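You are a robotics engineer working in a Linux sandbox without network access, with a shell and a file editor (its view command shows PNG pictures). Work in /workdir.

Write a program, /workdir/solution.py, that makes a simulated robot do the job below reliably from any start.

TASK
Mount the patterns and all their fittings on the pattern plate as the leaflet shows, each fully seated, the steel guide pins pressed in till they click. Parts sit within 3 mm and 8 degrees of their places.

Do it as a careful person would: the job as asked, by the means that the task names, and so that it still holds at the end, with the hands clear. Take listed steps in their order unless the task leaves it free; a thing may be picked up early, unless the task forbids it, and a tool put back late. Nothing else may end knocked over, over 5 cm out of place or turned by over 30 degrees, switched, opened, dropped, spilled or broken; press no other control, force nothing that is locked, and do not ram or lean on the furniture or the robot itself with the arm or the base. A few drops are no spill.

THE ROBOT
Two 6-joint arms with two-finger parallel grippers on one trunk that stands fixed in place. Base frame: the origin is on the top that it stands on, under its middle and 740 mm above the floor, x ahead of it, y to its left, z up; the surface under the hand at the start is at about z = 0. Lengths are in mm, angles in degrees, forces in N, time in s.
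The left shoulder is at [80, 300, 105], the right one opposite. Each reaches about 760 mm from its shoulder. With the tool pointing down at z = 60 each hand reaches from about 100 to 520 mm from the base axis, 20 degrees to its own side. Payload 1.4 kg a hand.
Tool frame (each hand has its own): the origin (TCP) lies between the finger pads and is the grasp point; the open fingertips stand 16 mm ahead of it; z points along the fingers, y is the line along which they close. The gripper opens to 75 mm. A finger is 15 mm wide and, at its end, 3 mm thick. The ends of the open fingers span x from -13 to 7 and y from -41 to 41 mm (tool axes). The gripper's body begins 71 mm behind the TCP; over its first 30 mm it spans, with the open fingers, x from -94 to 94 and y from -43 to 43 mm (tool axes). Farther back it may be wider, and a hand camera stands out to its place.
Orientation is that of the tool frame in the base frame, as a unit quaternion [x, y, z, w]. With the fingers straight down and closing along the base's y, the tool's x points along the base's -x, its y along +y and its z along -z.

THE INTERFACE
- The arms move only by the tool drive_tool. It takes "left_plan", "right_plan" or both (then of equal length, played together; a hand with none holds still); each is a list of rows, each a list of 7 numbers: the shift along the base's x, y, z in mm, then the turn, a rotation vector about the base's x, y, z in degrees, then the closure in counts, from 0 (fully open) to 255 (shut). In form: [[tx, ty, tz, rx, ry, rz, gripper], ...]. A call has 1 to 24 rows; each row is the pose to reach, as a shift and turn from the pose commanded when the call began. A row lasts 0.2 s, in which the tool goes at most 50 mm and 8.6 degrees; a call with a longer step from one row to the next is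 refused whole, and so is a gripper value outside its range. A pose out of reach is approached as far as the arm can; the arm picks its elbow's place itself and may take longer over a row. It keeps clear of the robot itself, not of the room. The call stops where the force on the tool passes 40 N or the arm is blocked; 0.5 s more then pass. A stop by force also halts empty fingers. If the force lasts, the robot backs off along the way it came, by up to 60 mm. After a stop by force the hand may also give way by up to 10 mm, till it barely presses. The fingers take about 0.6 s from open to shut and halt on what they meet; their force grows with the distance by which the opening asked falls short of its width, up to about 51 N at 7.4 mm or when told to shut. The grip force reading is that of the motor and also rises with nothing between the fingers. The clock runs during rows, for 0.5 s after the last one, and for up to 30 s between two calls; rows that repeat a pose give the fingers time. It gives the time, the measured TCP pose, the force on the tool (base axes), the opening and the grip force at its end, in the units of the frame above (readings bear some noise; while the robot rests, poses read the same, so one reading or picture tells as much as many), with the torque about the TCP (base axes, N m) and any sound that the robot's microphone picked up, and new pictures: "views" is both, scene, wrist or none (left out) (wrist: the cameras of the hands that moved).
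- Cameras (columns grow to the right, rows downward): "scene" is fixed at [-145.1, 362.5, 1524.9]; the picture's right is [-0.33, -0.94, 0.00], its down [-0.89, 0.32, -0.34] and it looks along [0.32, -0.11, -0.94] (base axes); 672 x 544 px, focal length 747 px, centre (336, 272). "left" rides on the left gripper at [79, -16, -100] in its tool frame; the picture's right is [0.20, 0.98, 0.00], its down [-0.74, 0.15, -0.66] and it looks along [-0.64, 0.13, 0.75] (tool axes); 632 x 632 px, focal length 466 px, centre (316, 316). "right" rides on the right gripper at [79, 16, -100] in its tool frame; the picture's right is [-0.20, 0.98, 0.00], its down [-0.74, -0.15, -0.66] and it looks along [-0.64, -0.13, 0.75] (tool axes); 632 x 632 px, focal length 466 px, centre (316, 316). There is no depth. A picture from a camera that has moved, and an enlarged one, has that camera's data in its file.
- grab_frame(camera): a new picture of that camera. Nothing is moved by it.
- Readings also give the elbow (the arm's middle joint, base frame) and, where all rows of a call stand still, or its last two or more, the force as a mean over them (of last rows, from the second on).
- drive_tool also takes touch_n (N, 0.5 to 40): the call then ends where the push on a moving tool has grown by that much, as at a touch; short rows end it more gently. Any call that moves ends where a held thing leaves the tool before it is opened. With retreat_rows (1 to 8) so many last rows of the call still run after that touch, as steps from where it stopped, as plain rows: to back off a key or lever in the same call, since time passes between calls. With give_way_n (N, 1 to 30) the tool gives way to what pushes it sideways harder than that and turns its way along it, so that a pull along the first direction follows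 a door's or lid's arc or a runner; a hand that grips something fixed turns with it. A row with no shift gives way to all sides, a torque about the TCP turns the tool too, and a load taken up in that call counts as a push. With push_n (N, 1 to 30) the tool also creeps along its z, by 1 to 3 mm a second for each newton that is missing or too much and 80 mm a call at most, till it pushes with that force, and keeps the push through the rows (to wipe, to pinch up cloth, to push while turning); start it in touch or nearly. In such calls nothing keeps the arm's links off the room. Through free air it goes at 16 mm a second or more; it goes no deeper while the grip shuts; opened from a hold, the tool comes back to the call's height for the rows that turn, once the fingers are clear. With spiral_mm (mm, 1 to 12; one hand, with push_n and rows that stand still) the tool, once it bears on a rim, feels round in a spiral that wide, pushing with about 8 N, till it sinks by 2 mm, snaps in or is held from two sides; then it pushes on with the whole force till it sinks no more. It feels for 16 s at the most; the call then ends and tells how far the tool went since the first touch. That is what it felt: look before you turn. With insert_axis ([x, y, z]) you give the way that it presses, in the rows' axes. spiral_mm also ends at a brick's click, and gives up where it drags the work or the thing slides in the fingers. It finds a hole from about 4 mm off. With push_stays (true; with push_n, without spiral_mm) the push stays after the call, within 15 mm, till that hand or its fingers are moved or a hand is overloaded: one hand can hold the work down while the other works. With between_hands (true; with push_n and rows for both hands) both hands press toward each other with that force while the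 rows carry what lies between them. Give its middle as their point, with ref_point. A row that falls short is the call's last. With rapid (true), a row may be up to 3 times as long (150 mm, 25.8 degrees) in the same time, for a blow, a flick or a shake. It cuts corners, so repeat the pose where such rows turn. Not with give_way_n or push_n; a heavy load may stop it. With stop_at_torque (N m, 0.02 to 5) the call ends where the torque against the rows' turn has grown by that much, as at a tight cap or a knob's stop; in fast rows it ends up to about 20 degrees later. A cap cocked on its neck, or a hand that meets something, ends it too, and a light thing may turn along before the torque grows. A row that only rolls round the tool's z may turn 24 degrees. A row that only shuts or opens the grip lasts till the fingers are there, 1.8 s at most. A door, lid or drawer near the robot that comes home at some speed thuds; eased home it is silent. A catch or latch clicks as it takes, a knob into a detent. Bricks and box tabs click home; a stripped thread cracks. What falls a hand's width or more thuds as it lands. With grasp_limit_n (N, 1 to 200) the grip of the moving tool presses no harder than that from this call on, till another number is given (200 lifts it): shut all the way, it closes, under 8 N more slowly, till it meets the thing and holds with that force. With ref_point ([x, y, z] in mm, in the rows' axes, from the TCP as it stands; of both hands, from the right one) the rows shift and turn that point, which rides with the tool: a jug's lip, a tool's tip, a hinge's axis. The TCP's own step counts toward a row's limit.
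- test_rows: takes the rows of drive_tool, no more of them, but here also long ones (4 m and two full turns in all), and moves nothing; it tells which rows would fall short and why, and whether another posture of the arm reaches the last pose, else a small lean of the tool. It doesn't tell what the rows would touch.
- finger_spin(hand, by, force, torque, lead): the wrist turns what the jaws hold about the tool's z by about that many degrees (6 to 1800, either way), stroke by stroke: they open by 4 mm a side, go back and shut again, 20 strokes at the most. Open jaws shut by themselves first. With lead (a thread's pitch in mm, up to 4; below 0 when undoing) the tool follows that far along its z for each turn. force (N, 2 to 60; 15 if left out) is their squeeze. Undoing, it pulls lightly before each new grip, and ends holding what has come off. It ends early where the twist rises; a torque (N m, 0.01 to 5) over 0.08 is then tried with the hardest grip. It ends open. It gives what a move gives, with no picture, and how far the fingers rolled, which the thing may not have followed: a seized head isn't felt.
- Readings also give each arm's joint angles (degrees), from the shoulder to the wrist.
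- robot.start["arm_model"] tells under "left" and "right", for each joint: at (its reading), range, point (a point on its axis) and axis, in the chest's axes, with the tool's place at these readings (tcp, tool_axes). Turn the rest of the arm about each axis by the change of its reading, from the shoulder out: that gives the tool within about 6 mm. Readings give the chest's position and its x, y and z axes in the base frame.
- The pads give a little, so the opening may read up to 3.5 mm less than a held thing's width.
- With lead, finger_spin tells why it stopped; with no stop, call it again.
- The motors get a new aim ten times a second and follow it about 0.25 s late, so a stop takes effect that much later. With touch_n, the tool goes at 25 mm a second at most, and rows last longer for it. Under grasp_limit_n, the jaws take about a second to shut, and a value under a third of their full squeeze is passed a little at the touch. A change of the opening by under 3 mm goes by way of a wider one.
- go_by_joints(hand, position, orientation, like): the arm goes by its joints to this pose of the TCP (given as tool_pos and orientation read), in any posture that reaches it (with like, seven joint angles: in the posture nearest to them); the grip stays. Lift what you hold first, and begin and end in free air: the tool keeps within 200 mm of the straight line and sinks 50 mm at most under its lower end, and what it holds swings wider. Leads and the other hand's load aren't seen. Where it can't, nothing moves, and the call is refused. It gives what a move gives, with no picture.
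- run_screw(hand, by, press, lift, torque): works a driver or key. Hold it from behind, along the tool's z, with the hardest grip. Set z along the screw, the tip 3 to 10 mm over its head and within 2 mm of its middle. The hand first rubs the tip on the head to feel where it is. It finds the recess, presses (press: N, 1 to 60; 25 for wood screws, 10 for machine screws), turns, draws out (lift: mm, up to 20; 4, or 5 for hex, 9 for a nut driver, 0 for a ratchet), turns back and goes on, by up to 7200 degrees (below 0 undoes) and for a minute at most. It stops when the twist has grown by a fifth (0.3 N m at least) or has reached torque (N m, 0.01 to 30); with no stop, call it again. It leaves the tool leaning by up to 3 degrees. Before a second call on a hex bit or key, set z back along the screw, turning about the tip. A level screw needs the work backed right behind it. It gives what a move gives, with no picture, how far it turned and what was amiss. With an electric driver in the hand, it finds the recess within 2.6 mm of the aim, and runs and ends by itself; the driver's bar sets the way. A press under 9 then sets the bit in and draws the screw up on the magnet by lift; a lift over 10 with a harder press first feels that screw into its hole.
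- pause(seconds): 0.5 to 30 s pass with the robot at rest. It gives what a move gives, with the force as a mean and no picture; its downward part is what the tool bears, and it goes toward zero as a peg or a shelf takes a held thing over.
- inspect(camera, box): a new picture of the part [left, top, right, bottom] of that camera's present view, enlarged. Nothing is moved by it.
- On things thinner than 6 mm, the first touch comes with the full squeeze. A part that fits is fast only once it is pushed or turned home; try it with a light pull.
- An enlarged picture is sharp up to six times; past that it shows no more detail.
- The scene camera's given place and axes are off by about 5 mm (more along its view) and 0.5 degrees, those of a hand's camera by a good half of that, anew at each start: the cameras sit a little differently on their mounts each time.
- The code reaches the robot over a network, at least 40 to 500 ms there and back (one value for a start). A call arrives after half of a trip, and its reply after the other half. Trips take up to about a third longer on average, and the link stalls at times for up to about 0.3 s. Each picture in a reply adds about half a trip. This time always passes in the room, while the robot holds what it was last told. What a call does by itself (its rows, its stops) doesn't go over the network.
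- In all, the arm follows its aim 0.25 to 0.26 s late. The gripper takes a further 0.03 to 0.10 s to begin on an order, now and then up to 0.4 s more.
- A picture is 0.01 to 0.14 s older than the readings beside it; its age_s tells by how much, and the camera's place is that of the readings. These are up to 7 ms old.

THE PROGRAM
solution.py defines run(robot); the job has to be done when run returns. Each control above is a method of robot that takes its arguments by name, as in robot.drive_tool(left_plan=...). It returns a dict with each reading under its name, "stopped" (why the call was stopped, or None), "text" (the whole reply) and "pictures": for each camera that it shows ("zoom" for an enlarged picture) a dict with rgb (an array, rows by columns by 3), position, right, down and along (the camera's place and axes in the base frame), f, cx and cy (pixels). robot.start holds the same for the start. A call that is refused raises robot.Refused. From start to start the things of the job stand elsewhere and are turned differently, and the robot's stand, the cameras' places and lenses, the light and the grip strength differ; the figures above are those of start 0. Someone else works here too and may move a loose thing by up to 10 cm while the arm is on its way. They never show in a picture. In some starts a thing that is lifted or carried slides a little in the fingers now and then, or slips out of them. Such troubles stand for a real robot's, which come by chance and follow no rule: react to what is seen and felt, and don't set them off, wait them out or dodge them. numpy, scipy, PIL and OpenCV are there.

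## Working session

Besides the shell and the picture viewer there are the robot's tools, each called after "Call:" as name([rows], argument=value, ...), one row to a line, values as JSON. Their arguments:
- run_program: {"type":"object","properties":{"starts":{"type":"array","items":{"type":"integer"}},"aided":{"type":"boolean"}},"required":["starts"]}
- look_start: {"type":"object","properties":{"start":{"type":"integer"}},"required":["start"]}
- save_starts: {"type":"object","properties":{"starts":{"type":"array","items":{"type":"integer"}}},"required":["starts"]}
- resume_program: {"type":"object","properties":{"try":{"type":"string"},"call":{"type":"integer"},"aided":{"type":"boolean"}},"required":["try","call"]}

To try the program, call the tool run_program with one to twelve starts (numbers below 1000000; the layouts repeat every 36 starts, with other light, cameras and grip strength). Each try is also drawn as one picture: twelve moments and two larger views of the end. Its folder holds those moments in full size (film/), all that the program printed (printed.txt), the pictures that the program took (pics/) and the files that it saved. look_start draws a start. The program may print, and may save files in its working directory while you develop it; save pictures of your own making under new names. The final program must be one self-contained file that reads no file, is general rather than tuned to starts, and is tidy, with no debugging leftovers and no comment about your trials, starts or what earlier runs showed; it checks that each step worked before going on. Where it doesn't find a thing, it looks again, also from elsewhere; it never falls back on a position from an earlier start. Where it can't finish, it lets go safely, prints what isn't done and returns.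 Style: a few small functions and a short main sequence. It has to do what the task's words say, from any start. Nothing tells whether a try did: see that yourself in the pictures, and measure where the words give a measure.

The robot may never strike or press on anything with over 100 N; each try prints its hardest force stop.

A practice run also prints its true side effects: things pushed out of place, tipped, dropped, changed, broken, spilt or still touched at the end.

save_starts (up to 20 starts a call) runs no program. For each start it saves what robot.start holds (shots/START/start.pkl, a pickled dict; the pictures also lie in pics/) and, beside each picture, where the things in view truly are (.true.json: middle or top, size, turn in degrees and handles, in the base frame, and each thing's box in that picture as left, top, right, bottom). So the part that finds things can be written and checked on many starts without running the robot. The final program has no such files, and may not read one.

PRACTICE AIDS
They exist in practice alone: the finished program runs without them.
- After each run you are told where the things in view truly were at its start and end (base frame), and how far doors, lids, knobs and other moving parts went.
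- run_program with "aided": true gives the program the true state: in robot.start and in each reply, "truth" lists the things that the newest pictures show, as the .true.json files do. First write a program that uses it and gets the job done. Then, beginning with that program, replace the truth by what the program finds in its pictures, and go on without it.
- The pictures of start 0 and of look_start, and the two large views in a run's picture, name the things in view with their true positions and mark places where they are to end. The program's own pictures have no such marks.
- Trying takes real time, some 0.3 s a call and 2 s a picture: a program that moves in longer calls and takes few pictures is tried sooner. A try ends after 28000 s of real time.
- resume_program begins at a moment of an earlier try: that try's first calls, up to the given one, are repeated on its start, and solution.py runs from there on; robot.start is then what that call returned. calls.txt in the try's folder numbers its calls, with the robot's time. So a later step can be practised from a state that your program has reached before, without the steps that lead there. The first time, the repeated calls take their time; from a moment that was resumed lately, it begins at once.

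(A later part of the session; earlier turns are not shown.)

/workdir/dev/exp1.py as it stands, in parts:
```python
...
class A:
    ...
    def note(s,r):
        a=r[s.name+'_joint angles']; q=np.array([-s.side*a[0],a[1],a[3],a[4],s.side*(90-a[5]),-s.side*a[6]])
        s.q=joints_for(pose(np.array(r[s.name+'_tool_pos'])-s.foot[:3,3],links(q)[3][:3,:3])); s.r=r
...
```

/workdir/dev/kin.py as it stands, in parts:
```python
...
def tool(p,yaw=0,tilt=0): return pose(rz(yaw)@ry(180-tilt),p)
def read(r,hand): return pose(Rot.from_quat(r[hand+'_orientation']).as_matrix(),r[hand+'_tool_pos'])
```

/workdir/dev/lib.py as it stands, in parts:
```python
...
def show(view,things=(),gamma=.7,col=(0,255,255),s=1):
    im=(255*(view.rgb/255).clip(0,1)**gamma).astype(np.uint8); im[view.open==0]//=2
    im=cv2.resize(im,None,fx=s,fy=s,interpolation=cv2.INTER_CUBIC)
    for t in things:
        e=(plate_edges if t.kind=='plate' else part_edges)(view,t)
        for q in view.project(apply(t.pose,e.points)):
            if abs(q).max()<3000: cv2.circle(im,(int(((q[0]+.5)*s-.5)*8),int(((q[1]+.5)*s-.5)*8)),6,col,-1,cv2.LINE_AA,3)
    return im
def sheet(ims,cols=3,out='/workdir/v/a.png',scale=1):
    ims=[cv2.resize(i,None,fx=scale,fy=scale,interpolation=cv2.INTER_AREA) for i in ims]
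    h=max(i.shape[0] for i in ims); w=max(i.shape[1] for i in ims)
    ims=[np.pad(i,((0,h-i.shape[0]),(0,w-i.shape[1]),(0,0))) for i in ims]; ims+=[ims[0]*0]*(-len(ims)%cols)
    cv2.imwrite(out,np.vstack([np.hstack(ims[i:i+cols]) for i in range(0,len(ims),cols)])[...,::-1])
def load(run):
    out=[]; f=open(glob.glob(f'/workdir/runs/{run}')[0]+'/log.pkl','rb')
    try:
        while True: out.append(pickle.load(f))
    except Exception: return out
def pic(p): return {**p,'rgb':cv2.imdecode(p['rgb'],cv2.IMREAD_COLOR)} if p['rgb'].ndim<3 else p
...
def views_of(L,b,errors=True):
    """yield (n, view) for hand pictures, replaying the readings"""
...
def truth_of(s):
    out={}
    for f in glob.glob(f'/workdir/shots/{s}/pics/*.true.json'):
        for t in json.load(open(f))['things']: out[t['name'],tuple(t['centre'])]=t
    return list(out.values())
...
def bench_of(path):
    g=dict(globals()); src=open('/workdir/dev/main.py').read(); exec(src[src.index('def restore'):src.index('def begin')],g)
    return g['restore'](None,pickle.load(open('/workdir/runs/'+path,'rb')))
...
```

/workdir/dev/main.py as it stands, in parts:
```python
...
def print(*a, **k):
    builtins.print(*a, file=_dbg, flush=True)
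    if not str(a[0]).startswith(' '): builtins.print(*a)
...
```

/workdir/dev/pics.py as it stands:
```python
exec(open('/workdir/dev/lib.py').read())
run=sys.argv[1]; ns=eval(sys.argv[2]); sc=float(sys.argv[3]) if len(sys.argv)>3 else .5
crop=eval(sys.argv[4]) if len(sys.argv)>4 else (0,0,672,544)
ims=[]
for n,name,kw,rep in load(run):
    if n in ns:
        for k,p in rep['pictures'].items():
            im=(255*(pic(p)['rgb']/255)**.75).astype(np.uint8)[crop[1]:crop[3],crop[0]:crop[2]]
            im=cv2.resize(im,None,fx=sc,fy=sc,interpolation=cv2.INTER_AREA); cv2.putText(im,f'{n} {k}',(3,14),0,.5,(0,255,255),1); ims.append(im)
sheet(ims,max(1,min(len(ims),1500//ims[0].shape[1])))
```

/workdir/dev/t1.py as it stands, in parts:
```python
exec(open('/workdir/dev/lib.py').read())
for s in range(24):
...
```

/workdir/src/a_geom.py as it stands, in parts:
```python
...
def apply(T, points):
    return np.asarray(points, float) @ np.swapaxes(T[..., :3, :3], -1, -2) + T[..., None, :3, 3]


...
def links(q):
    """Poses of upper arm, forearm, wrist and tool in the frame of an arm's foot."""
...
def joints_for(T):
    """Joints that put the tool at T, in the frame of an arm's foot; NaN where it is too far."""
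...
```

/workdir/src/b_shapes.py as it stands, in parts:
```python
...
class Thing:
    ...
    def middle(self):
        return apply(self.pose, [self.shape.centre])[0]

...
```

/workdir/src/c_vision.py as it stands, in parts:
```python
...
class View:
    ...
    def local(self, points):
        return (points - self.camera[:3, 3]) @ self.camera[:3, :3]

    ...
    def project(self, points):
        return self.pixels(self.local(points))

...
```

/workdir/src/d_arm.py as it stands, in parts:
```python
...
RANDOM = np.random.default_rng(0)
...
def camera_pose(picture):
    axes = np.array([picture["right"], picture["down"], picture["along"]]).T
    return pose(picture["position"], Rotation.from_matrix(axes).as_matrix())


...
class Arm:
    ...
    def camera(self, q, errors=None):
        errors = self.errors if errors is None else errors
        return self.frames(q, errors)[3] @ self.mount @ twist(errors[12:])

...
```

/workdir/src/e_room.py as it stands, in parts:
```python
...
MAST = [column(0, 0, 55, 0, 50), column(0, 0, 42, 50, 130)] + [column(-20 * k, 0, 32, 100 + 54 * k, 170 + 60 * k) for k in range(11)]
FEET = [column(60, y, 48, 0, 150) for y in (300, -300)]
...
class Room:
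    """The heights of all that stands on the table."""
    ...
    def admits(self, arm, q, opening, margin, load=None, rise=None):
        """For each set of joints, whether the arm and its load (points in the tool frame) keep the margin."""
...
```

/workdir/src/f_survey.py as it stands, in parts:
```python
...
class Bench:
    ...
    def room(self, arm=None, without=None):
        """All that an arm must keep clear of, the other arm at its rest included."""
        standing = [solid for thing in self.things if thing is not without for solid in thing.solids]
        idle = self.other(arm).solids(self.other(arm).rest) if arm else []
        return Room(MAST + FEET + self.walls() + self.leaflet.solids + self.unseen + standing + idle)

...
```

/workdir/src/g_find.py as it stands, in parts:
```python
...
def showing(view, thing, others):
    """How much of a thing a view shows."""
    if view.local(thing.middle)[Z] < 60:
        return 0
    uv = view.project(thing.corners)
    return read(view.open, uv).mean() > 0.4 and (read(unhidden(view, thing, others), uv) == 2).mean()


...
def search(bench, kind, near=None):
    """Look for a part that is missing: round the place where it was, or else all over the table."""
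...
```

```bash
cd /workdir; cat > dev/probe_fit.py <<'E'
exec(open('/workdir/dev/lib.py').read())
import re
out=pickle.load(open('runs/033_start6/probe.pkl','rb'))
print(Counter(re.sub(r'[-\d.]+','#',t[t.find('('):t.find(';')]) for _,_,t in out))
good,bad=[],[]
for name,path,t in out:
    s=1 if name=='left' else -1
    m=re.search(r'\(row (\d+): ([^;]*);',t)
    k=int(m[1])-1 if m else 24
    good+=[(s,*q) for q in path[:k]]
    if m and 'body' in m[2]: bad.append((s,*path[k]))
good,bad=np.array(good),np.array(bad); print(len(good),len(bad))
def feats(a):
    s,q=a[:,0],a[:,1:]; up,fo,wr,T=links(q); foot=np.c_[60+0*s,300*s,0*s]
    F={}
    for nm,p in dict(tcp=(0,0,0),cam=None,body=(-44,0,-80),back=(-90,0,-80)).items():
        P=np.array([apply(t,[p if p else (79,-16*x,-100)])[0] for t,x in zip(T,s)])
        F[nm+'_foot']=norm(P[:,:2],axis=1); F[nm+'_mast']=norm((P+foot)[:,:2],axis=1); F[nm+'_z']=P[:,2]
    return F
G,B=feats(good),feats(bad)
np.set_printoptions(precision=0)
print(list(B))
for i in np.argsort(B['cam_foot'])[::2]: print(bad[i],np.array([B[k][i] for k in B]))
E
python3 dev/probe_fit.py
```

```text
Counter({'': 318, "(row #: the arm would meet the robot's body": 192, '(row #: joint # at its end (# is at the shoulder)': 8, '(row #: joint #, # at its end (# is at the shoulder)': 2})
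10407 192
['tcp_foot', 'tcp_mast', 'tcp_z', 'cam_foot', 'cam_mast', 'cam_z', 'body_foot', 'body_mast', 'body_z', 'back_foot', 'back_mast', 'back_z']
[  1. 133. -57. 133.  68.  12.  14.] [131. 411. 146.   6. 310. 178. 118. 397. 237. 154. 430. 265.]
[ -1. 113. -46. 130.  80.  11.  -1.] [ 98. 209. 135.  10. 316. 204. 114. 193. 223. 157. 150. 236.]
[  1. -27. -58. 134.  66.   0.   1.] [132. 299. 148.  17. 290. 177. 117. 296. 238. 153. 302. 267.]
[  -1. -115.  -65.  133.   73.   -9.   -7.] [105. 403. 151.  24. 296. 177.  87. 385. 241. 122. 418. 271.]
[   1. -107.  -44.  135.   80.    4.   24.] [ 81. 224. 104.  33. 316. 189. 109. 199. 190. 152. 164. 198.]
[  1.  55. -17. 129.  84.  -7.   4.] [ 88. 393. 103.  36. 339. 220. 149. 449. 167. 193. 490. 154.]
[  -1. -123.  -36.  135.   66.   -5.    1.] [133. 419.  95.  39. 345. 173. 155. 434. 183. 200. 473. 194.]
[  1.  52. -61. 138.  69. -34. -33.] [132. 437. 141.  44. 325. 150. 107. 412. 228. 137. 443. 261.]
[ -1. -19. -45. 137.  67. -13. -32.] [133. 379. 106.  45. 351. 163. 138. 380. 197. 177. 393. 216.]
[ -1.  13. -22. 130.  85.  -7.   7.] [ 81. 287. 109.  47. 267. 225. 137. 321. 176. 181. 346. 165.]
[ -1.   7. -28. 136.  71.   3. -23.] [114. 357.  77.  48. 345. 177. 151. 355. 157. 194. 363. 156.]
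[ -1.  -4. -57. 138.  52. -14.  -5.] [177. 362. 154.  50. 301. 163. 146. 355. 240. 177. 372. 274.]
[ -1.  13. -63. 140.  78. -36. -63.] [111. 253. 119.  51. 350. 137.  86. 263. 207. 115. 233. 238.]
[ -1. 116. -26. 134.  63.  -5. -11.] [150. 168.  79.  55. 253. 166. 181. 143. 165. 226. 117. 173.]
[ -1. -50. -23. 133.  65.  -2.  -9.] [144. 437.  75.  56. 356. 169. 181. 471. 159. 226. 513. 162.]
[  1. -54. -56. 143.  77. -19. -36.] [ 79. 289.  83.  59. 266. 141.  89. 282. 174. 129. 294. 193.]
[ -1.  99. -34. 139.  72.   7. -31.] [110. 212.  82.  60. 295. 179. 134. 174. 161. 174. 133. 160.]
[  1. -45. -56. 141.  50.  27.  25.] [183. 194. 143.  62. 280. 144. 150. 216. 227. 177. 197. 263.]
[  1.  -3. -22. 135.  62.  -9.  -4.] [150. 379.  68.  63. 308. 155. 185. 390. 151. 230. 421. 156.]
[ -1.  47. -11. 145.  63.  -8.  14.] [ 85. 238.  24.  66. 240. 144. 142. 241.  87. 184. 249.  73.]
[   1. -124.  -50.  140.   72.    9.   45.] [108. 208.  93.  67. 271. 159. 112. 216. 182. 148. 217. 197.]
[ -1. 106. -41. 138.  76. -15. -50.] [102. 207.  91.  70. 280. 165. 120. 193. 180. 156. 178. 193.]
[  1.  48. -59. 138.  80. -13. -38.] [ 78. 379. 109.  72. 275. 168.  82. 385. 199. 121. 426. 218.]
[  1.  -3.  -3. 134.  67. -13.   9.] [124. 383.  44.  72. 342. 162. 182. 393. 103. 224. 413.  87.]
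[ -1. -30. -35. 139.  49.  -3.  -2.] [188. 450.  85.  73. 349. 139. 191. 454. 176. 232. 489. 197.]
[ -1.  75. -59. 147.  64.  44.  50.] [146. 277. 106.  75. 231. 108. 117. 261. 190. 144. 271. 226.]
[  1.  94. -14. 133.  69.  11.  -7.] [127. 433.  66.  76. 378. 179. 177. 481. 136. 222. 524. 127.]
[  1. -39. -37. 133.  81.  12. -23.] [ 99. 228. 116.  77. 234. 219. 122. 255. 193. 163. 273. 192.]
[ -1. -67. -41. 146.  47.  15.  16.] [180. 486.  72.  78. 374. 114. 177. 483. 163. 215. 521. 187.]
[  1.  -5. -49. 145.  69.  48.  73.] [150. 258. 101.  79. 348. 105. 123. 278. 187. 144. 255. 222.]
[  1. -53. -54. 143.  70.  -9. -38.] [104. 248.  85.  80. 236. 150. 108. 260. 175. 145. 277. 192.]
[  1.  55. -30. 138.  74.  10. -25.] [102. 378.  82.  83. 314. 192. 134. 427. 156. 175. 472. 151.]
[  1.  55. -42. 144.  66.  10. -27.] [118. 395.  73.  84. 306. 164. 130. 424. 155. 170. 469. 160.]
[  1. -22.  11. 138.  63. -18.  19.] [109. 367.  15.  86. 345. 141. 164. 344.  52. 196. 343.  25.]
[ -1. -95.  -9. 130.  72. -11.  10.] [127. 433.  69.  87. 390. 188. 182. 486. 134. 226. 528. 122.]
[ -1.  82. -31. 143.  41.  -4.  -8.] [204. 126.  59.  87. 224. 112. 207. 124. 150. 248.  96. 171.]
[  1. -28. -33. 133.  81.  11. -29.] [100. 239. 110.  89. 216. 220. 125. 278. 184. 164. 307. 179.]
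[ -1. -60. -15. 138.  81.  29. -33.] [122. 411. 102.  91. 378. 226. 134. 440. 141. 159. 462. 114.]
[ -1.  72. -42. 148.  34. -12.  -2.] [216. 126.  80.  92. 218. 106. 198. 147. 168. 233. 132. 198.]
[  -1. -105.  -27.  147.   35.  -12.  -18.] [206. 505.  34.  92. 388.  87. 209. 507. 125. 249. 548. 147.]
[ -1. -10. -49. 143.  77.  32.  68.] [103. 393.  83.  94. 282. 124. 102. 388. 174. 133. 426. 199.]
[  1. -87. -36. 155.  31.  25.  37.] [203. 103.  31. 100. 226.  60. 189. 118. 121. 220.  87. 150.]
[  1. -41.  22. 128.  75.  -3.   9.] [ 93. 287.  28. 107. 277. 156. 179. 272.  53. 211. 271.  20.]
[  1. -65. -28. 140.  71.  19. -33.] [124. 182.  82. 109. 216. 198. 141. 188. 148. 176. 191. 138.]
[ -1. 105.  -5. 122.  73.  24. -19.] [179. 157.  98. 112. 207. 208. 217.  92. 156. 257.  49. 142.]
[   1. -130.  -39.  141.   70.  -14.  -56.] [112. 210.  71. 116. 308. 145. 128. 190. 160. 162. 147. 172.]
[  1. -82. -50. 141.  71.   5.  69.] [127. 208.  96. 116. 311. 172. 113. 200. 180. 136. 170. 189.]
[ -1. -64. -55. 139.  79.  31.  81.] [114. 419. 113. 118. 390. 156.  95. 399. 202. 118. 412. 226.]
[  1.  81.  -5. 130.  77.   9. -27.] [116. 416.  73. 119. 405. 196. 172. 478. 128. 208. 514. 110.]
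[ -1. -60.  11. 132.  71.  30. -24.] [152. 450.  54. 121. 425. 177. 187. 493.  82. 213. 517.  50.]
[  1.  89.   5. 134.  62. -11.  35.] [145. 435.  18. 123. 402. 142. 194. 496.  75. 227. 532.  57.]
[  1.  19. -36. 133.  82. -15. -63.] [102. 370. 104. 124. 286. 181. 122. 396. 192. 153. 439. 203.]
[ -1.  78.   9. 123.  81.  -9.  12.] [125. 182.  72. 125. 181. 199. 199. 136. 113. 235. 126.  88.]
[   1. -109.   -5.  111.   78.  -11.   21.] [201. 109. 130. 128. 182. 234. 240.  68. 203. 282.  46. 197.]
[ -1.  33. -39. 137.  74.   0.  57.] [119. 247.  94. 132. 177. 189. 126. 284. 177. 155. 324. 180.]
[ -1.  13.  -4. 139.  73. -28.  33.] [134. 223.  70. 136. 220. 198. 155. 301. 106. 179. 335.  78.]
[ -1. 100. -41. 142.  66.   2.  59.] [134. 177.  75. 138. 246. 164. 135. 172. 160. 163. 157. 167.]
[  1. 113. -28. 137.  77.   9. -54.] [113. 419.  86. 139. 437. 199. 130. 425. 157. 158. 434. 148.]
[ -1. 112. -23. 124.  54.  11.  21.] [233.  80. 126. 141. 197. 179. 236.  77. 217. 275.  38. 238.]
[ -1.  72. -45. 143.  77.  40.  98.] [133. 272.  91. 144. 165. 121. 112. 266. 179. 126. 299. 208.]
[ -1.  89. -37. 140.  68.  -5. -78.] [144. 184.  75. 146. 269. 163. 138. 171. 159. 156. 153. 164.]
[ -1. 104. -13. 112.  65.   3. -33.] [243.  68. 142. 152. 170. 219. 255.  52. 228. 293.  36. 238.]
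[  1. 118. -25. 137.  73.  17.  85.] [135. 422.  65. 153. 367. 140. 148. 441. 154. 166. 468. 167.]
[ -1.  96. -10. 108.  63.  -1.   3.] [260.  52. 147. 156. 151. 218. 276.  40. 237. 320.  34. 251.]
[  -1. -122.  -45.  141.   80.  -20. -113.] [123. 412.  87. 160. 373. 156. 100. 398. 174. 103. 409. 186.]
[ -1. 145. -43. 140.  76.  32.  99.] [135. 186.  92. 161. 286. 139. 117. 200. 181. 130. 177. 204.]
[  1. 118. -21. 141.  64.  18. -56.] [152. 457.  60. 163. 468. 180. 158. 450. 123. 181. 455. 109.]
[ -1. 120. -23. 116.  64.  24.  41.] [230.  85. 166. 166. 206. 206. 226.  92. 257. 258.  53. 283.]
[ -1.  94. -17. 123.  48. -11. -37.] [269.  48. 111. 170. 164. 162. 266.  45. 202. 299.   8. 222.]
[ -1. 114. -20. 124.  59.  -6. -56.] [233.  81. 114. 172. 151. 186. 231. 101. 201. 258. 121. 213.]
[  1.  83. -20. 138.  69.  21.  96.] [149. 455.  48. 175. 459. 113. 157. 463. 138. 168. 467. 155.]
[ -1.  94.  -8. 105.  67.   2. -37.] [265.  83. 154. 177. 172. 233. 276.  51. 240. 313.  18. 248.]
[  1. -85.   8. 108.  70.  20. -13.] [246.  60.  94. 186. 121. 206. 289.  57. 161. 332.  77. 153.]
[ -1. 103. -16. 113.  51.  14.  22.] [290.  22. 165. 191. 131. 203. 281.  28. 256. 316.  29. 282.]
[ -1. 103.   5. 118.  62.  36. -41.] [259. 135.  95. 195. 161. 206. 271.  56. 139. 300.  17. 118.]
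[ -1.  79.  23. 102.  74.  -8.   2.] [242.  99.  45. 201. 121. 167. 308. 105. 106. 351. 124.  91.]
[   1. -113.   -7.  118.   64.  -37.   59.] [266.  98. 148. 206. 143. 259. 256.  50. 191. 277.  46. 169.]
[  1. -83.  -7. 116.  58.  14. -40.] [264.  45. 114. 210. 108. 213. 273.  79. 190. 308. 107. 190.]
[ -1. 104.  -7. 102.  69.   5. -53.] [282.  47. 168. 213. 141. 253. 282.  24. 249. 310.  42. 253.]
[ -1.  97.  -6. 116.  48.   3.  32.] [302.   9. 107. 223. 108. 173. 304.  28. 196. 341.  63. 212.]
[ -1. 111. -14. 123.  52.   3. -71.] [277.  29. 112. 230. 119. 196. 260.  64. 190. 277.  96. 193.]
[   1. -100.   -9.  112.   63.    1.   67.] [278.  54. 134. 231. 151. 218. 272.  35. 216. 292.  41. 222.]
[ -1.  98. -24. 130.  56. -18. -95.] [242.  65. 103. 232. 148. 167. 212.  95. 188. 215. 116. 200.]
[  1. -89.  -1. 105.  72.  15. -47.] [264.  47. 140. 233. 109. 251. 279.  47. 211. 310.  75. 205.]
[  1. -82.  -2. 121.  62.  -1. -63.] [233.  87.  62. 239.  81. 161. 252. 108. 143. 276. 143. 143.]
[  1. -99.  -0. 116.  43. -26. -37.] [321.  61.  86. 250.  72. 126. 322.  50. 176. 355.  85. 201.]
[ -1.  77.   6. 103.  78. -25.  50.] [262.  45. 137. 252.  59. 262. 280.  89. 191. 306. 124. 173.]
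[   1. -100.   -1.   97.   70.    1.  -51.] [297.  34. 165. 256. 124. 255. 302.   5. 249. 333.  47. 255.]
[ -1. 106.   6.  97.  70.  36. -59.] [326. 103. 184. 261. 117. 293. 321.  28. 229. 344.  39. 208.]
[ -1.  91.  22.  93.  63. -12.  18.] [338.  34.  66. 267.  44. 169. 373.  80. 144. 417. 125. 143.]
[ -1.  87. -10. 128.  36.  44.  61.] [312. 165.  98. 272.  48. 104. 287. 138. 183. 301. 166. 218.]
[ -1.  93.  -1. 111.  51.  10. -71.] [332. 115. 116. 278. 171. 208. 317.  59. 189. 334.  34. 186.]
[ -1.  92.  18.  88.  77.  11. -58.] [323. 116. 117. 287. 158. 229. 344.  76. 187. 368.  70. 179.]
[ -1. 110.   7.  93.  72.  11.  59.] [314.  52. 140. 292. 147. 219. 325.  36. 228. 351.  45. 238.]
[  1. -99.  14.  93.  74. -28.  66.] [333. 124. 142. 298. 140. 263. 335.  58. 194. 350.  47. 173.]
[  1. -99.   6.  94.  76.  35.  92.] [324.  45. 148. 309.  79. 184. 315.  35. 238. 319.  72. 264.]
```

```bash
cd /workdir; cat > dev/probe_fit2.py <<'E'
exec(open('/workdir/dev/probe_fit.py').read().split('def feats')[0])
np.set_printoptions(precision=0)
b=bench_of('032_start6/snap_127.pkl')
for a in b.arms: a.errors=np.zeros(18)
def adm(a,room):
    r=np.zeros(len(a),bool)
    for arm in b.arms:
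        m=a[:,0]==arm.side; r[m]=room.admits(arm,a[m,1:],40,2)
    return r
mast=Room(MAST); both=Room(MAST+FEET)
print('bad admitted',adm(bad,mast).sum(),adm(bad,both).sum(),'good rejected',(~adm(good,mast)).sum(),(~adm(good,both)).sum())
bad=np.vstack([bad[adm(bad,mast)],[1,-40.5,-36,154,35.5,-14.5,-27.9]]); good=good[adm(good,mast)]
def dist(P,A,B):
    d=B-A; t=(((P-A[:,None])*d[:,None]).sum(-1)/(d*d).sum(-1)[:,None]).clip(0,1); return norm(P-A[:,None]-t[...,None]*d[:,None],axis=-1)
def feats(a,x):
    s,q=a[:,0],a[:,1:]; up,fo,wr,T=links(q)
    pts=np.array([(x[0],-x[1],x[2]),(x[3],0,x[4]),(-44,0,x[5]),(x[6],x[7],x[8]),(x[6],-x[7],x[8])])[None]*np.c_[0*s+1,s,0*s+1][:,None]
    P=np.einsum('nij,nkj->nki',T[:,:3,:3],pts)+T[:,None,:3,3]
    r=np.array([x[9],x[10],x[11],x[12],x[12]])
    foot=dist(P,0*T[:,:3,3],0*T[:,:3,3]+(0,0,x[13]))-r-x[14]
    sh=norm(P-up[:,None,:3,3],axis=-1)-r-x[15]
    upper=dist(P,up[:,:3,3],fo[:,:3,3])-r-x[16]
    return np.concatenate([foot,sh,upper],1)
x0=np.array([88,18,-114,0,0,-130,-40,35,-75,25,25,40,40,60,50,60,45.])
near=good[feats(good,x0).min(1)<45]
def res(x): return np.r_[np.minimum(feats(near,x).min(1),0),np.maximum(feats(bad,x).min(1),0)*2,(x-x0)*.05]
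x=least_squares(res,x0).x; print(x)
G,B=feats(good,x),feats(bad,x)
print(np.percentile(G.min(1),[0,.1,1,2,5]),np.percentile(B.min(1),[0,10,50,90,95,100]),B[-1].min(),B[-1].argmin())
print(Counter(B.argmin(1).tolist()))
for i in np.argsort(-B.min(1))[:10]: print(bad[i],B[i])
E
python3 dev/probe_fit2.py
```

```text
Counter({'': 318, "(row #: the arm would meet the robot's body": 192, '(row #: joint # at its end (# is at the shoulder)': 8, '(row #: joint #, # at its end (# is at the shoulder)': 2})
10407 192
bad admitted 119 87 good rejected 246 320
[  79.   17. -149.  -54.   12. -130.    4.   62.  -44.   26.   60.   40.    6.   60.   50.   52.   55.]
[-30. -14.  -5.  -1.   8.] [-33. -16.  -8.   9.  13.  59.] 1.4088535058374418 10
Counter({10: 64, 13: 31, 14: 20, 11: 5})
[ -1.  79.  23. 102.  74.  -8.   2.] [189. 180. 246. 194. 214. 147. 172. 216. 173. 191.  59. 168. 166. 161. 173.]
[  1. -72.   8. 123.  76.   8. -36.] [173.  66. 160.  78. 163. 129.  64. 125.  47. 142.  75.  61. 108.  42. 138.]
[ -1.  91.  -8. 132.  66.   2.  38.] [129.  73. 138.  63. 144.  86.  69. 100.  35. 124.  61.  66.  93.  32. 121.]
[ -1.  78.   9. 123.  81.  -9.  12.] [157.  50. 154.  81. 131. 109.  47. 119.  51. 105.  28.  44. 100.  46. 100.]
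[  -1. -100.   -1.  129.   72.  -13.   37.] [160.  58. 140.  58. 157. 116.  56. 103.  27. 135.  69.  53.  92.  24. 131.]
[ -1. -87. -36. 134.  74.  28. 100.] [170.  73. 131.  60. 178. 130.  46.  82.  20. 143. 127.  43.  74.  17. 140.]
[  1.  83. -20. 138.  69.  21.  96.] [137.  52. 113. 160.  42. 104.  40.  70. 138.  16. 100.  37.  65. 135.  13.]
[ -1. -95.  -9. 130.  72. -11.  10.] [123.  64. 139.  71. 121.  73.  54.  98.  42.  93.  12.  51.  89.  39.  90.]
[ -1. -60.  11. 132.  71.  30. -24.] [126.  58. 125. 160.  47.  79.  68.  96. 139.  29.  12.  65.  87. 135.  26.]
[  1.  81.  -5. 130.  77.   9. -27.] [147.  38. 132.  52. 128. 100.  32.  92.  15. 103.  43.  29.  81.  12. 100.]
```

```bash
cd /workdir; cat > dev/probe_fit3.py <<'E'
exec(open('/workdir/dev/probe_fit.py').read().split('def feats')[0])
np.set_printoptions(precision=0)
b=bench_of('032_start6/snap_127.pkl')
for a in b.arms: a.errors=np.zeros(18)
def adm(a,room):
    r=np.zeros(len(a),bool)
    for arm in b.arms:
        m=a[:,0]==arm.side; r[m]=room.admits(arm,a[m,1:],40,2)
    return r
mast=Room(MAST)
bad=np.vstack([bad[adm(bad,mast)],[1,-40.5,-36,154,35.5,-14.5,-27.9]]); good=good[adm(good,mast)]
def dist(P,A,B):
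    d=B-A; t=(((P-A[:,None])*d[:,None]).sum(-1)/(d*d).sum(-1)[:,None]).clip(0,1); return norm(P-A[:,None]-t[...,None]*d[:,None],axis=-1)
def prep(a):
    s,q=a[:,0],a[:,1:]; up,fo,wr,T=links(q); return s,up,T
def feats(pre,x):
    s,up,T=pre
    pts=np.array([(x[0],-x[1],x[2]),(x[3],0,x[4]),(x[5],0,x[6]),(x[7],x[8],x[9]),(x[7],-x[8],x[9])])[None]*np.c_[0*s+1,s,0*s+1][:,None]
    P=np.einsum('nij,nkj->nki',T[:,:3,:3],pts)+T[:,None,:3,3]
    r=np.array([x[10],x[11],x[12],x[13],x[13]]); O=0*T[:,:3,3]
    foot=dist(P,O,O+(0,0,x[14]))-r-x[15]
    upper=dist(P,apply(up,[(x[16],0,x[17])])[:,0],apply(up,[(x[18],0,264)])[:,0])-r-x[19]
    M=O+np.c_[-60+0*s+x[20],-300*s,0*s]
    m=dist(P,M,M+(0,0,x[21]))-r-x[22]
    return np.concatenate([foot,upper,m],1)
x0=np.array([88,18,-114,0,0,-44,-130,-30,45,-60,25,15,40,25,60,50,0,0,0,50,0,100,60.])
near=prep(good[feats(prep(good),x0).min(1)<50]); pb=prep(bad)
def res(x): return np.r_[np.minimum(feats(near,x).min(1),0),feats(pb,x).min(1).clip(-5,None)*1.5+4,(x-x0)*.06]
best=min((least_squares(res,x0+RANDOM.normal(0,12,len(x0))*(k>0),loss='soft_l1',f_scale=5) for k in range(12)),key=lambda r:r.cost); x=best.x; print(best.cost,x)
G,B=feats(prep(good),x),feats(pb,x)
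print(np.percentile(G.min(1),[0,.1,1,2,5]),np.percentile(B.min(1),[0,10,50,90,95,100]),B[-1].min(),B[-1].argmin())
print(Counter(B.argmin(1).tolist()))
for i in np.argsort(-B.min(1))[:8]: print(bad[i],B[i])
E
python3 dev/probe_fit3.py
```

```text
Counter({'': 318, "(row #: the arm would meet the robot's body": 192, '(row #: joint # at its end (# is at the shoulder)': 8, '(row #: joint #, # at its end (# is at the shoulder)': 2})
10407 192
1163.6421543243298 [   5.    7. -240.  -45. -155.  -44. -130.  -44.   -0. -233.   35.   80.   40.   81.  127.   40.  -55.  255.  -42.  209.   -5.  108.   54.]
[-4. -3. -1. -1.  0.] [-5. -3. -1.  1.  2.  7.] -2.8591117009359834 9
Counter({9: 45, 8: 34, 5: 34, 6: 7})
[  1.  93. -47. 141.  51.  35.  36.] [101.  61.  98.  87.  87.  22.  36.  89.   7.   7. 303. 320. 368. 300. 300.]
[  -1. -127.  -40.  147.   41.  -29.  -31.] [ 82.  57.  98.  71.  71.  20.  46. 102.   5.   5. 272. 304. 355. 274. 274.]
[  1. -45. -56. 141.  50.  27.  25.] [ 95.  56.  94.  83.  83.  12.  38.  91.   4.   4. 297. 176. 195. 243. 243.]
[ -1.  79.  23. 102.  74.  -8.   2.] [270. 215. 244. 255. 255.   3.  22.  71.   5.   5. 119.  11.  35.  70.  70.]
[  1. -72.   8. 123.  76.   8. -36.] [216. 127. 152. 180. 180.  15.  12.  59.   3.   3. 122.  35.  66.  78.  78.]
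[ -1.  75. -59. 147.  64.  44.  50.] [ 81.  14.  49.  53.  53.  38.  16.  64.   2.   2. 195. 145. 181. 167. 167.]
[  1.  -5. -49. 145.  69.  48.  73.] [ 90.  21.  55.  61.  61.  43.  11.  58.   2.   2. 340. 214. 234. 277. 277.]
[  1.  52. -61. 138.  69. -34. -33.] [111.  43.  73.  87.  87.  20.  15.  63.   2.   2. 254. 268. 316. 251. 251.]
```

```bash
cd /workdir; cat > dev/probe_fit4.py <<'E'
exec(open('/workdir/dev/probe_fit3.py').read().split('def dist')[0])
np.set_printoptions(precision=2)
def F(a):
    s=a[:,0]; sh,el,p,sw,ro=a[:,2:].T; c,sn=np.cos(np.radians(ro)),np.sin(np.radians(ro)); p=p-60
    return el,np.c_[1+0*p,p,c,p*p/100,sw*sn,sw*sw/100,s*sn,c*p,sh,np.cos(np.radians(2*ro)),s*sw]
for cols in ([0,1,2],[0,1,2,4],[0,1,2,4,5],[0,1,2,3,4,5],list(range(11))):
    (eg,G),(eb,B)=F(good[good[:,3]>110]),F(bad); G,B=G[:,cols],B[:,cols]
    res=lambda x:np.r_[np.minimum(G@x-eg,0),(B@x-eb+1).clip(-1,None)*1.5]
    x=least_squares(res,np.r_[140,np.zeros(len(cols)-1)],loss='soft_l1',f_scale=1).x
    print(x,np.percentile(G@x-eg,[0,.1,1,2]),np.percentile(B@x-eb,[0,10,50,90,95,100]),(B@x-eb)[-1])
for i in np.argsort(eb-B@x)[:10]: print(bad[i].round(),(B@x-eb)[i])
E
python3 dev/probe_fit4.py
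```

```text
Counter({'': 318, "(row #: the arm would meet the robot's body": 192, '(row #: joint # at its end (# is at the shoulder)': 8, '(row #: joint #, # at its end (# is at the shoulder)': 2})
10407 192
[148.38  -0.42  -8.73] [-8.23 -5.58 -1.94 -0.48] [-9.4  -4.24  0.53  5.05  7.37 31.96] -2.9671458402249584
[145.79  -0.41  -5.98   0.07] [-7.39 -5.6  -1.87 -0.36] [-8.66 -4.15  0.75  5.15  6.34 32.31] -3.0029186471701053
[144.31  -0.41  -4.88   0.     0.3 ] [-7.63 -5.17 -1.84 -0.34] [-8.9  -4.06  0.29  5.08  6.52 32.19] -3.418707644801856
[144.77  -0.4   -4.89  -0.2    0.     0.29] [-7.78 -5.03 -1.67 -0.32] [-9.06 -4.18  0.39  5.23  6.67 32.28] -4.227546795798133
[146.75  -0.83 -10.37  -0.06  -0.11   0.39  -0.74   0.5   -0.1   -1.08  -0.02] [-7.39 -5.21 -1.73 -0.18] [-8.48 -3.83  0.2   5.1   5.51 26.82] -3.9280287367402593
[ -1.  79.  23. 102.  74.  -8.   2.] 26.822134478032822
[  1. -72.   8. 123.  76.   8. -36.] 8.541661850770012
[ -1. -87. -36. 134.  74.  28. 100.] 7.290390326969202
[  1.  93. -47. 141.  51.  35.  36.] 6.626434352200505
[ -1.  -4. -57. 138.  52. -14.  -5.] 5.737034450273143
[ -1. -52.  19. 123.  81.  17. -12.] 5.510903560461813
[ -1.  17. -66. 137.  65.  23.  19.] 5.506565710602558
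[  1. -45. -56. 141.  50.  27.  25.] 5.406453315591705
[  1.  52. -61. 138.  69. -34. -33.] 5.319451346526648
[  -1. -100.   -1.  129.   72.  -13.   37.] 5.319073669488489
```

```bash
cd /workdir; python3 - <<'E'
exec(open('/workdir/dev/lib.py').read())
L=load('032_start7'); b=bench_of('032_start7/snap_251.pkl')
for n,name,kw,r in L[-8:]:
    if 'left_tool_pos' in r:
        for a in b.arms: a.note(r)
        print(n,name,list(kw),[a.q for a in b.arms], r['left_joint angles'], r['right_joint angles'])
    else:
        a=b.arms[kw['camera']=='right']; p=pic(r['pictures'][kw['camera']])
        print(n,name,kw,joints_for(inv(a.foot) @ camera_pose(p) @ inv(a.mount)))
E
python3 dev/pics.py 032_start7 "[213,214,253,254,255,256]" .75
```

```text
251 grab_frame {'camera': 'left'} [ -1.43  -5.32  99.83  81.96 -21.95  80.71]
252 drive_tool ['left_plan'] [array([ -1.09,  -5.19,  99.59,  81.9 , -21.8 ,  81.11]), array([ -0.3 , -30.05,  75.16,  74.79,  -0.39,  -0.45])] [1.1, -5.2, 0.0, 99.6, 81.9, 111.8, -81.1] [-0.2, -30.1, 0.0, 75.2, 74.8, 89.7, -0.4]
253 drive_tool ['right_plan'] [array([ -1.09,  -5.19,  99.59,  81.9 , -21.8 ,  81.11]), array([ -0.3 , -30.05,  75.16,  74.79,  -0.39,  -0.45])] [1.1, -5.2, 0.0, 99.6, 81.9, 111.8, -81.1] [-0.2, -30.1, 0.0, 75.2, 74.8, 89.7, -0.4]
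254 drive_tool ['left_plan'] [array([-29.92,  61.33,  21.85,  85.12,  -2.3 ,   1.68]), array([ -0.3 , -30.05,  75.16,  74.79,  -0.39,  -0.45])] [29.9, 61.3, 0.0, 22.0, 85.0, 92.3, -1.7] [-0.2, -30.1, 0.0, 75.2, 74.8, 89.7, -0.4]
255 grab_frame {'camera': 'left'} [-29.96  61.58  21.4   85.68  -2.25   1.64]
256 drive_tool ['left_plan'] [array([-29.91,  60.85,  22.81,  84.04,  -2.3 ,   1.69]), array([ -0.3 , -30.05,  75.16,  74.79,  -0.39,  -0.45])] [29.9, 61.2, 0.0, 22.0, 84.5, 92.3, -1.7] [-0.2, -30.1, 0.0, 75.2, 74.8, 89.7, -0.4]
257 drive_tool ['left_plan'] [array([-29.76,    nan,    nan,    nan,  -2.49,   1.84]), array([ -0.3 , -30.05,  75.16,  74.79,  -0.39,  -0.45])] [29.8, 55.0, 0.0, 17.6, 87.5, 92.5, -1.8] [-0.2, -30.1, 0.0, 75.2, 74.8, 89.7, -0.4]
258 drive_tool ['right_plan'] [array([-29.76,  55.82,  16.61,  88.47,  -2.49,   1.74]), array([ -0.3 , -30.05,  75.16,  74.79,  -0.39,  -0.45])] [29.8, 55.5, 0.0, 17.3, 88.1, 92.5, -1.7] [-0.2, -30.1, 0.0, 75.2, 74.8, 89.7, -0.4]
```

View /workdir/v/a.png

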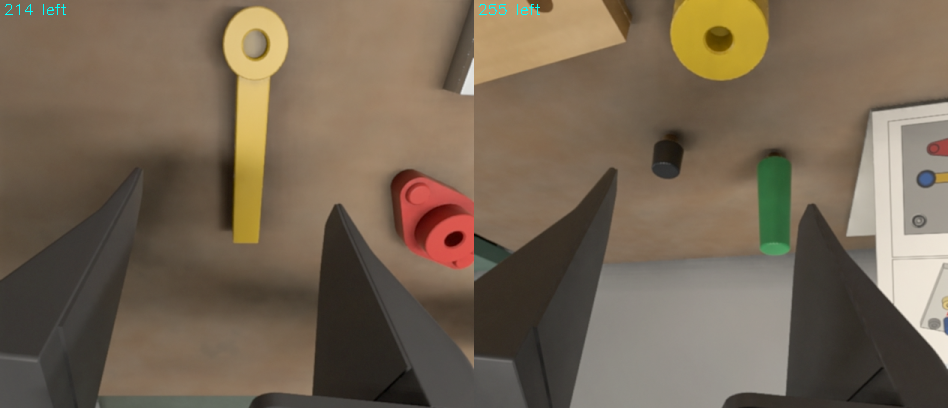

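```bash
cd /workdir; python3 - <<'E'
exec(open('/workdir/dev/lib.py').read())
L=load('032_start7'); b=bench_of('032_start7/snap_251.pkl')
print([a.errors for a in b.arms])
ims=[]
for v in views_of([L[0]]+L[211:],b):
    if v.n in (214,255):
        ims.append(show(v,[t for t in b.things if v.local(t.middle)[2]>60]))
        if v.n==255:
            t=[t for t in b.things if t.kind=='sprue base'][0]; print(t.middle,t.score,showing(v,t,b.things),v.project(t.middle[None]))
sheet(ims,2)
for n,name,kw,r in L[200:214]: print(n,name,r.get('left_tool_pos'),r.get('left_grip_width'),r.get('left_wrist_force'))
E
grep -n 'runner\|down\|held' runs/032_start7/dbg.txt | sed -n 1,40p | cut -c1-160
```

```text
[array([-1.73,  2.25,  2.97,  0.34, -0.36, -0.34, -0.  , -0.03,  0.43, -5.13,  2.04, -1.46, -0.16,  0.14,  1.32,  0.12, -0.01, -0.03]), array([ 1.73, -2.26,  4.18, -0.38, -0.52, -0.8 , -0.  ,  0.51, -0.15, -0.56,  1.1 , -1.59,  0.55,  2.49,  5.98, -0.09,  0.19,  0.1 ])]
[517.51  29.22  12.5 ] 0.7685414819656157 1.0 [[302.38 188.07]]
200 drive_tool [249.8, 605.4, 51.1] 33.2 [0.1, 1.1, -0.3]
201 grab_frame None None None
202 drive_tool [260.3, 609.7, 21.6] 33.2 [-1.8, -3.1, 0.4]
203 drive_tool [260.8, 609.0, 18.1] 33.2 [-0.9, 1.0, -0.2]
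204 drive_tool [262.5, 612.6, 9.2] 33.2 [0.5, -0.7, -0.8]
205 drive_tool [263.2, 614.4, 8.9] 33.2 [-0.2, 0.0, -0.8]
206 drive_tool [263.4, 614.7, 9.0] 46.9 [0.2, 0.0, 0.5]
207 drive_tool [264.3, 616.1, 24.5] 46.9 [0.4, -0.7, -1.7]
208 drive_tool [252.6, 610.9, 53.9] 46.9 [1.2, -0.1, -0.8]
209 drive_tool [252.6, 611.2, 54.7] 60.8 [0.1, 0.3, 0.1]
210 drive_tool [253.9, 613.8, 86.4] 60.8 [2.6, 4.4, 0.8]
211 drive_tool [254.3, 613.5, 86.2] 60.8 [0.5, 0.2, 0.2]
212 drive_tool [221.8, 618.2, 116.1] 75.0 [-0.9, -0.6, 1.4]
213 drive_tool [219.8, 618.8, 115.4] 75.0 [0.0, -1.2, -1.2]
3:  runner bar [149. 687.  11.] up 1.0 left c0.2 w18.0 tilt 0 pad [ 6.  0. 12.] final True [366. 219.] call 153
8:    held [-0.6  1.7 -0.2  0.3  1.5 -0.3] 145 4
9:    held [-0.5  1.7 -0.5  0.4  1.3 -0.2] 142 8
12:    held [-0.6  1.7 -0.2  0.6  1.3 -0.1] 144 5
18:   check 182 runner bar [-0.6  0.5 -0.3  0.6  0.4 -0.5] 0.5 119 3
19:  runner bar [530. 711.  12.] up 1.0 left c23.4 w34.0 tilt 50 pad [54.  0. 21.] final False [230. 635.] call 185
26:    held [-1.2  1.  -1.3 -0.2 -5.1  0.8] 160 10
27:    held [-1.2  1.4 -1.  -0.4 -4.7  0.3] 162 8
29:      down 0 [ 0.9  1.3  2.8  0.4 -0.3  0.1] [0.5, -0.7, -0.8]
30:  runner bar [230. 635.  12.] up 1.0 left c0.3 w18.0 tilt -10 pad [ 6.  0. 13.] final True [370. 408.] call 211
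31:    gone runner bar [229.6 635.   11.5] 0.17
32:    new runner bar [228.5 625.4  11.5] 0.49 1.0
33:FAILURE 214 runner bar it is not where it was
34:  runner bar [228. 625.  12.] up 1.0 left c1.2 w18.0 tilt -10 pad [ 6.  0. 13.] final True [370. 408.] call 216
40:    held [ 0.4  0.9  1.6  1.2 -1.2  0.7] 127 25
41:    held [ 0.6  0.7  0.7  0.9 -0.4  0.4] 149 3
44:    held [ 0.6  0.7  0.7  0.6 -0.4  0.4] 150 1
50:   check 245 runner bar [-0.8 -1.3  1.9  1.3 -0.6  0.2] 3.5 130 9
52:   check 247 runner bar [-0.  -1.5 -0.2  2.1 -0.7  0.3] 2.5 102 5
54:   check 249 runner bar [-0.1 -1.6  0.3  2.2 -0.2  0.2] 3.0 107 18
56:   check 251 runner bar [-0.1 -1.5 -0.2  0.5 -1.4  0.2] 0.8 99 1
```

View /workdir/v/a.png

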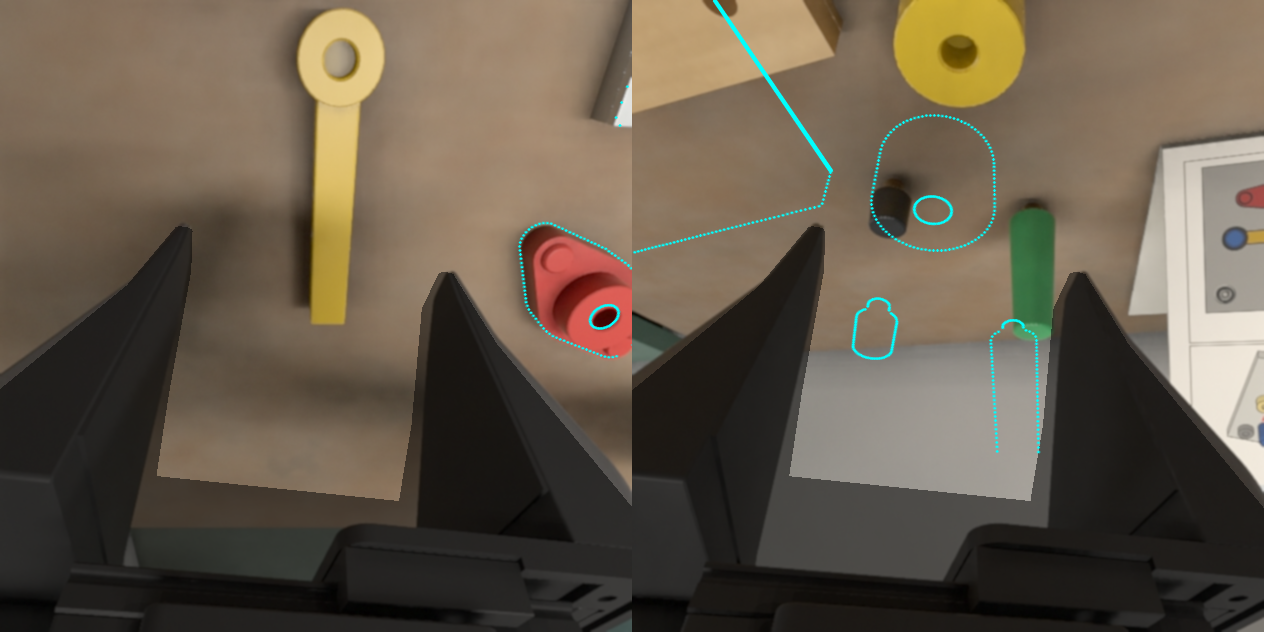

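```bash
cd /workdir; python3 - <<'E'
exec(open('/workdir/dev/lib.py').read())
L=load('032_start7'); b=bench_of('032_start7/snap_251.pkl')
for n,name,kw,r in L[253:259]:
    print(n,name,r['text'][:420].replace('\n',' | '))
    if 'left_plan' in kw: print(np.array(kw['left_plan']).round(1)[-8:], len(kw['left_plan']))
    for k,p in r['pictures'].items(): print({a:b for a,b in p.items() if a!='rgb'})
    if 'left_tool_pos' in r:
        a=r['left_joint angles']; print('FK',links([-a[0],a[1],a[3],a[4],90-a[5],-a[6]])[3][:3,3]+(60,300,0),r['left_tool_pos'])
E
sed -n 250,260p runs/032_start7/calls.txt
```

```text
253 drive_tool clock: 517.3 | left_tool_pos: [313.8, 397.3, 196.7] | left_orientation: [0.641, 0.743, 0.166, -0.097] | left_wrist_force: [-0.8, 0.4, -0.2] | left_mean force: [-0.84, -0.17, -0.95] | left_wrist_torque: [0.04, -0.04, 0.0] | left_grip_width: 74.6 | left_finger_force: 0.0 | left_joint angles: [1.1, -5.2, 0.0, 99.6, 81.9, 111.8, -81.1] | left_elbow: [55.7, 297.6, 366.8] | right_tool_pos: [265.4, -300.3, 391.0] | right_orientation: [-0.003, 0.
FK [313.77 397.27 196.68] [313.8, 397.3, 196.7]
254 drive_tool clock: 521.5 | left_tool_pos: [491.6, 60.8, 76.3] | left_orientation: [0.269, 0.958, -0.006, 0.104] | left_wrist_force: [5.2, -3.2, 1.3] | left_mean force: [2.31, -1.19, 0.2] | left_wrist_torque: [0.05, 0.08, -0.01] | left_grip_width: 74.6 | left_finger_force: 0.0 | left_joint angles: [29.9, 61.3, 0.0, 22.0, 85.0, 92.3, -1.7] | left_elbow: [279.2, 177.7, 232.2] | right_tool_pos: [265.4, -300.3, 391.0] | right_orientation: [-0.003, 0.866, 
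[[ 160.6 -204.2  -48.3  -21.7  -16.6   30.5    0. ]
 [ 170.5 -238.1  -61.4  -24.7  -17.    34.5    0. ]
 [ 177.3 -272.7  -75.5  -27.6  -17.1   38.6    0. ]
 [ 180.9 -307.4  -90.4  -30.4  -16.8   42.7    0. ]
 [ 181.6 -330.6 -100.6  -32.1  -16.3   45.4    0. ]
 [ 181.4 -342.1 -105.9  -33.   -16.1   46.8    0. ]
 [ 181.4 -342.1 -105.9  -33.   -16.1   46.8    0. ]
 [ 181.4 -342.1 -105.9  -33.   -16.1   46.8    0. ]] 16
FK [491.81  60.9   75.91] [491.6, 60.8, 76.3]
255 grab_frame taken
{'position': array([396.5,  94.1, 156.9]), 'right': array([0.34, 0.94, 0.  ]), 'down': array([ 0.57, -0.21,  0.8 ]), 'along': array([ 0.75, -0.27, -0.61]), 'f': 466.3, 'cx': 316.0, 'cy': 316.0, 'age_s': 0.091}
256 drive_tool clock: 523.2 | left_tool_pos: [493.6, 59.8, 76.3] | left_orientation: [0.268, 0.957, -0.007, 0.108] | left_wrist_force: [6.1, -3.0, 0.9] | left_mean force: [6.39, -3.45, 0.75] | left_wrist_torque: [0.06, 0.09, 0.02] | left_grip_width: 74.6 | left_finger_force: 0.1 | left_joint angles: [29.9, 61.2, 0.0, 22.0, 84.5, 92.3, -1.7] | left_elbow: [279.2, 177.7, 232.2] | right_tool_pos: [265.4, -300.3, 391.0] | right_orientation: [-0.003, 0.866, 
[[0. 0. 0. 0. 0. 0. 0.]
 [0. 0. 0. 0. 0. 0. 0.]] 2
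FK [493.7   59.82  76.8 ] [493.6, 59.8, 76.3]
257 drive_tool clock: 525.1 | left_tool_pos: [491.9, 63.0, 146.7] | left_orientation: [0.263, 0.949, -0.021, 0.174] | left_wrist_force: [2.9, -1.1, 0.0] | left_mean force: [0.1, 0.35, 0.19] | left_wrist_torque: [0.05, 0.06, -0.01] | left_grip_width: 74.6 | left_finger_force: 0.0 | left_joint angles: [29.8, 55.0, 0.0, 17.6, 87.5, 92.5, -1.8] | left_elbow: [265.2, 185.1, 258.4] | right_tool_pos: [265.4, -300.3, 391.0] | right_orientation: [-0.003, 0.866, 
[[ 0.1  0.8  9.8 -0.3 -0.8  0.   0. ]
 [-0.3  2.8 29.2 -1.  -2.4  0.1  0. ]
 [-1.6  5.2 48.6 -1.6 -4.1  0.3  0. ]
 [-2.5  6.6 58.2 -1.9 -4.9  0.3  0. ]
 [-2.5  6.6 58.2 -1.9 -4.9  0.3  0. ]
 [-2.5  6.6 58.2 -1.9 -4.9  0.3  0. ]] 6
FK [491.64  62.75 146.23] [491.9, 63.0, 146.7]
258 drive_tool clock: 526.3 | left_tool_pos: [490.4, 63.8, 143.2] | left_orientation: [0.264, 0.95, -0.019, 0.166] | left_wrist_force: [1.8, -1.5, 0.1] | left_mean force: [1.97, -1.1, 0.35] | left_wrist_torque: [-0.01, 0.03, 0.02] | left_grip_width: 74.6 | left_finger_force: 0.1 | left_joint angles: [29.8, 55.5, 0.0, 17.3, 88.1, 92.5, -1.7] | left_elbow: [266.8, 181.4, 256.2] | right_tool_pos: [265.4, -300.3, 391.0] | right_orientation: [-0.003, 0.866, 
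FK [490.21  63.48 143.04] [490.4, 63.8, 143.2]
250 514.6 s drive_tool
251 514.8 s grab_frame
252 516.2 s drive_tool
253 517.3 s drive_tool
254 521.5 s drive_tool
255 521.8 s grab_frame
256 523.2 s drive_tool
257 525.1 s drive_tool
258 526.3 s drive_tool
```

```bash
cd /workdir; python3 - <<'E'
exec(open('/workdir/dev/lib.py').read())
L=load('032_start7'); b=bench_of('032_start7/snap_251.pkl')
v=[v for v in views_of([L[0]]+L[251:],b) if v.n==255][0]
for t in b.things: print(t.kind,t.middle.round(),end='; ')
print(); print([(t['name'],t['centre']) for t in truth_of(7)])
g=lambda k,p:min((t for t in b.things if t.kind==k),key=lambda t:norm(t.middle[:2]-p))
base,core,pin=g('sprue base',(517,29)),g('core print',(600,0)),g('sprue pin',(600,0))
P=np.array([apply(base.pose,[(0,0,25)])[0],apply(core.pose,[(0,0,31)])[0],apply(pin.pose,[(0,0,81)])[0],apply(pin.pose,[(0,0,11)])[0]])
U=np.array([(958-632,48),(888-632,228),(1033-632,333),(1033-632,213)])
a=v.arm; q0=v.q
def res(x,J):
    v.camera=a.camera(q0+x@J); return (v.project(P)-U).ravel()
for name,J in dict(pitch=np.eye(6)[[0,3]],se=np.eye(6)[[0,1,2]],all=np.eye(6)[[0,1,2,3]]).items():
    r=least_squares(res,np.zeros(len(J)),args=(J,)); print(name,r.x,r.fun.round(), a.tool(q0+r.x@J)[:3,3])
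print(a.tool(q0)[:3,3])
E
```

```text
plate [368. 314.  10.]; bush [447. 149.  27.]; bush [288. 478.  27.]; rack [380. -74.  10.]; riser pin [401.  45.  31.]; sprue pin [642.  33.  41.]; riser pin [274.  64.  31.]; core print [ 225. -163.   15.]; lever pattern [634. 593.  15.]; flange pattern [173. 485.  17.]; runner bar [366. 219.  26.]; core print [202.  -4.  15.]; guide pin [ 170. -128.   32.]; bearing pattern [486. 573.  25.]; gate block [189.  55.   9.]; sprue base [518.  29.  12.]; guide pin [213. 259.  32.]; gate block [170. 237.   9.]; gate block [203. 120.   9.]; gate block [530. 348.   9.]; wheel pattern [338. 689.  16.]; core print [600. -37.  16.]; runner bar [370. 408.  25.]; 
[('flange pattern', [151.0, 487.0, 17.0]), ('bearing pattern', [463.0, 582.0, 25.0]), ('lever pattern', [609.0, 603.0, 16.0]), ('sprue base', [503.0, 41.0, 13.0]), ('runner bar', [125.0, 688.0, 12.0]), ('runner bar', [504.0, 718.0, 12.0]), ('gate block', [155.0, 239.0, 9.0]), ('gate block', [191.0, 125.0, 9.0]), ('gate block', [512.0, 356.0, 9.0]), ('gate block', [180.0, 61.0, 9.0]), ('core print', [193.0, 1.0, 16.0]), ('core print', [586.0, -25.0, 16.0]), ('core print', [217.0, -156.0, 16.0]), ('riser pin', [261.0, 68.0, 31.0]), ('riser pin', [387.0, 54.0, 31.0]), ('sprue pin', [625.0, 47.0, 41.0])]
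pitch [  0.51 -12.13] [ -2. -21. -13.   7.   8.  31.  10.  16.] [546.96  22.46  90.44]
se [  0.08   1.6  -11.24] [-0. -1.  1. -4. -0. -1.  0.  7.] [523.26  31.13 119.16]
all [  0.12 -10.98  15.03 -15.62] [-1.  0.  0. -6. -0.  0.  1.  5.] [523.41  31.52 114.63]
[500.89  43.67  79.76]
```

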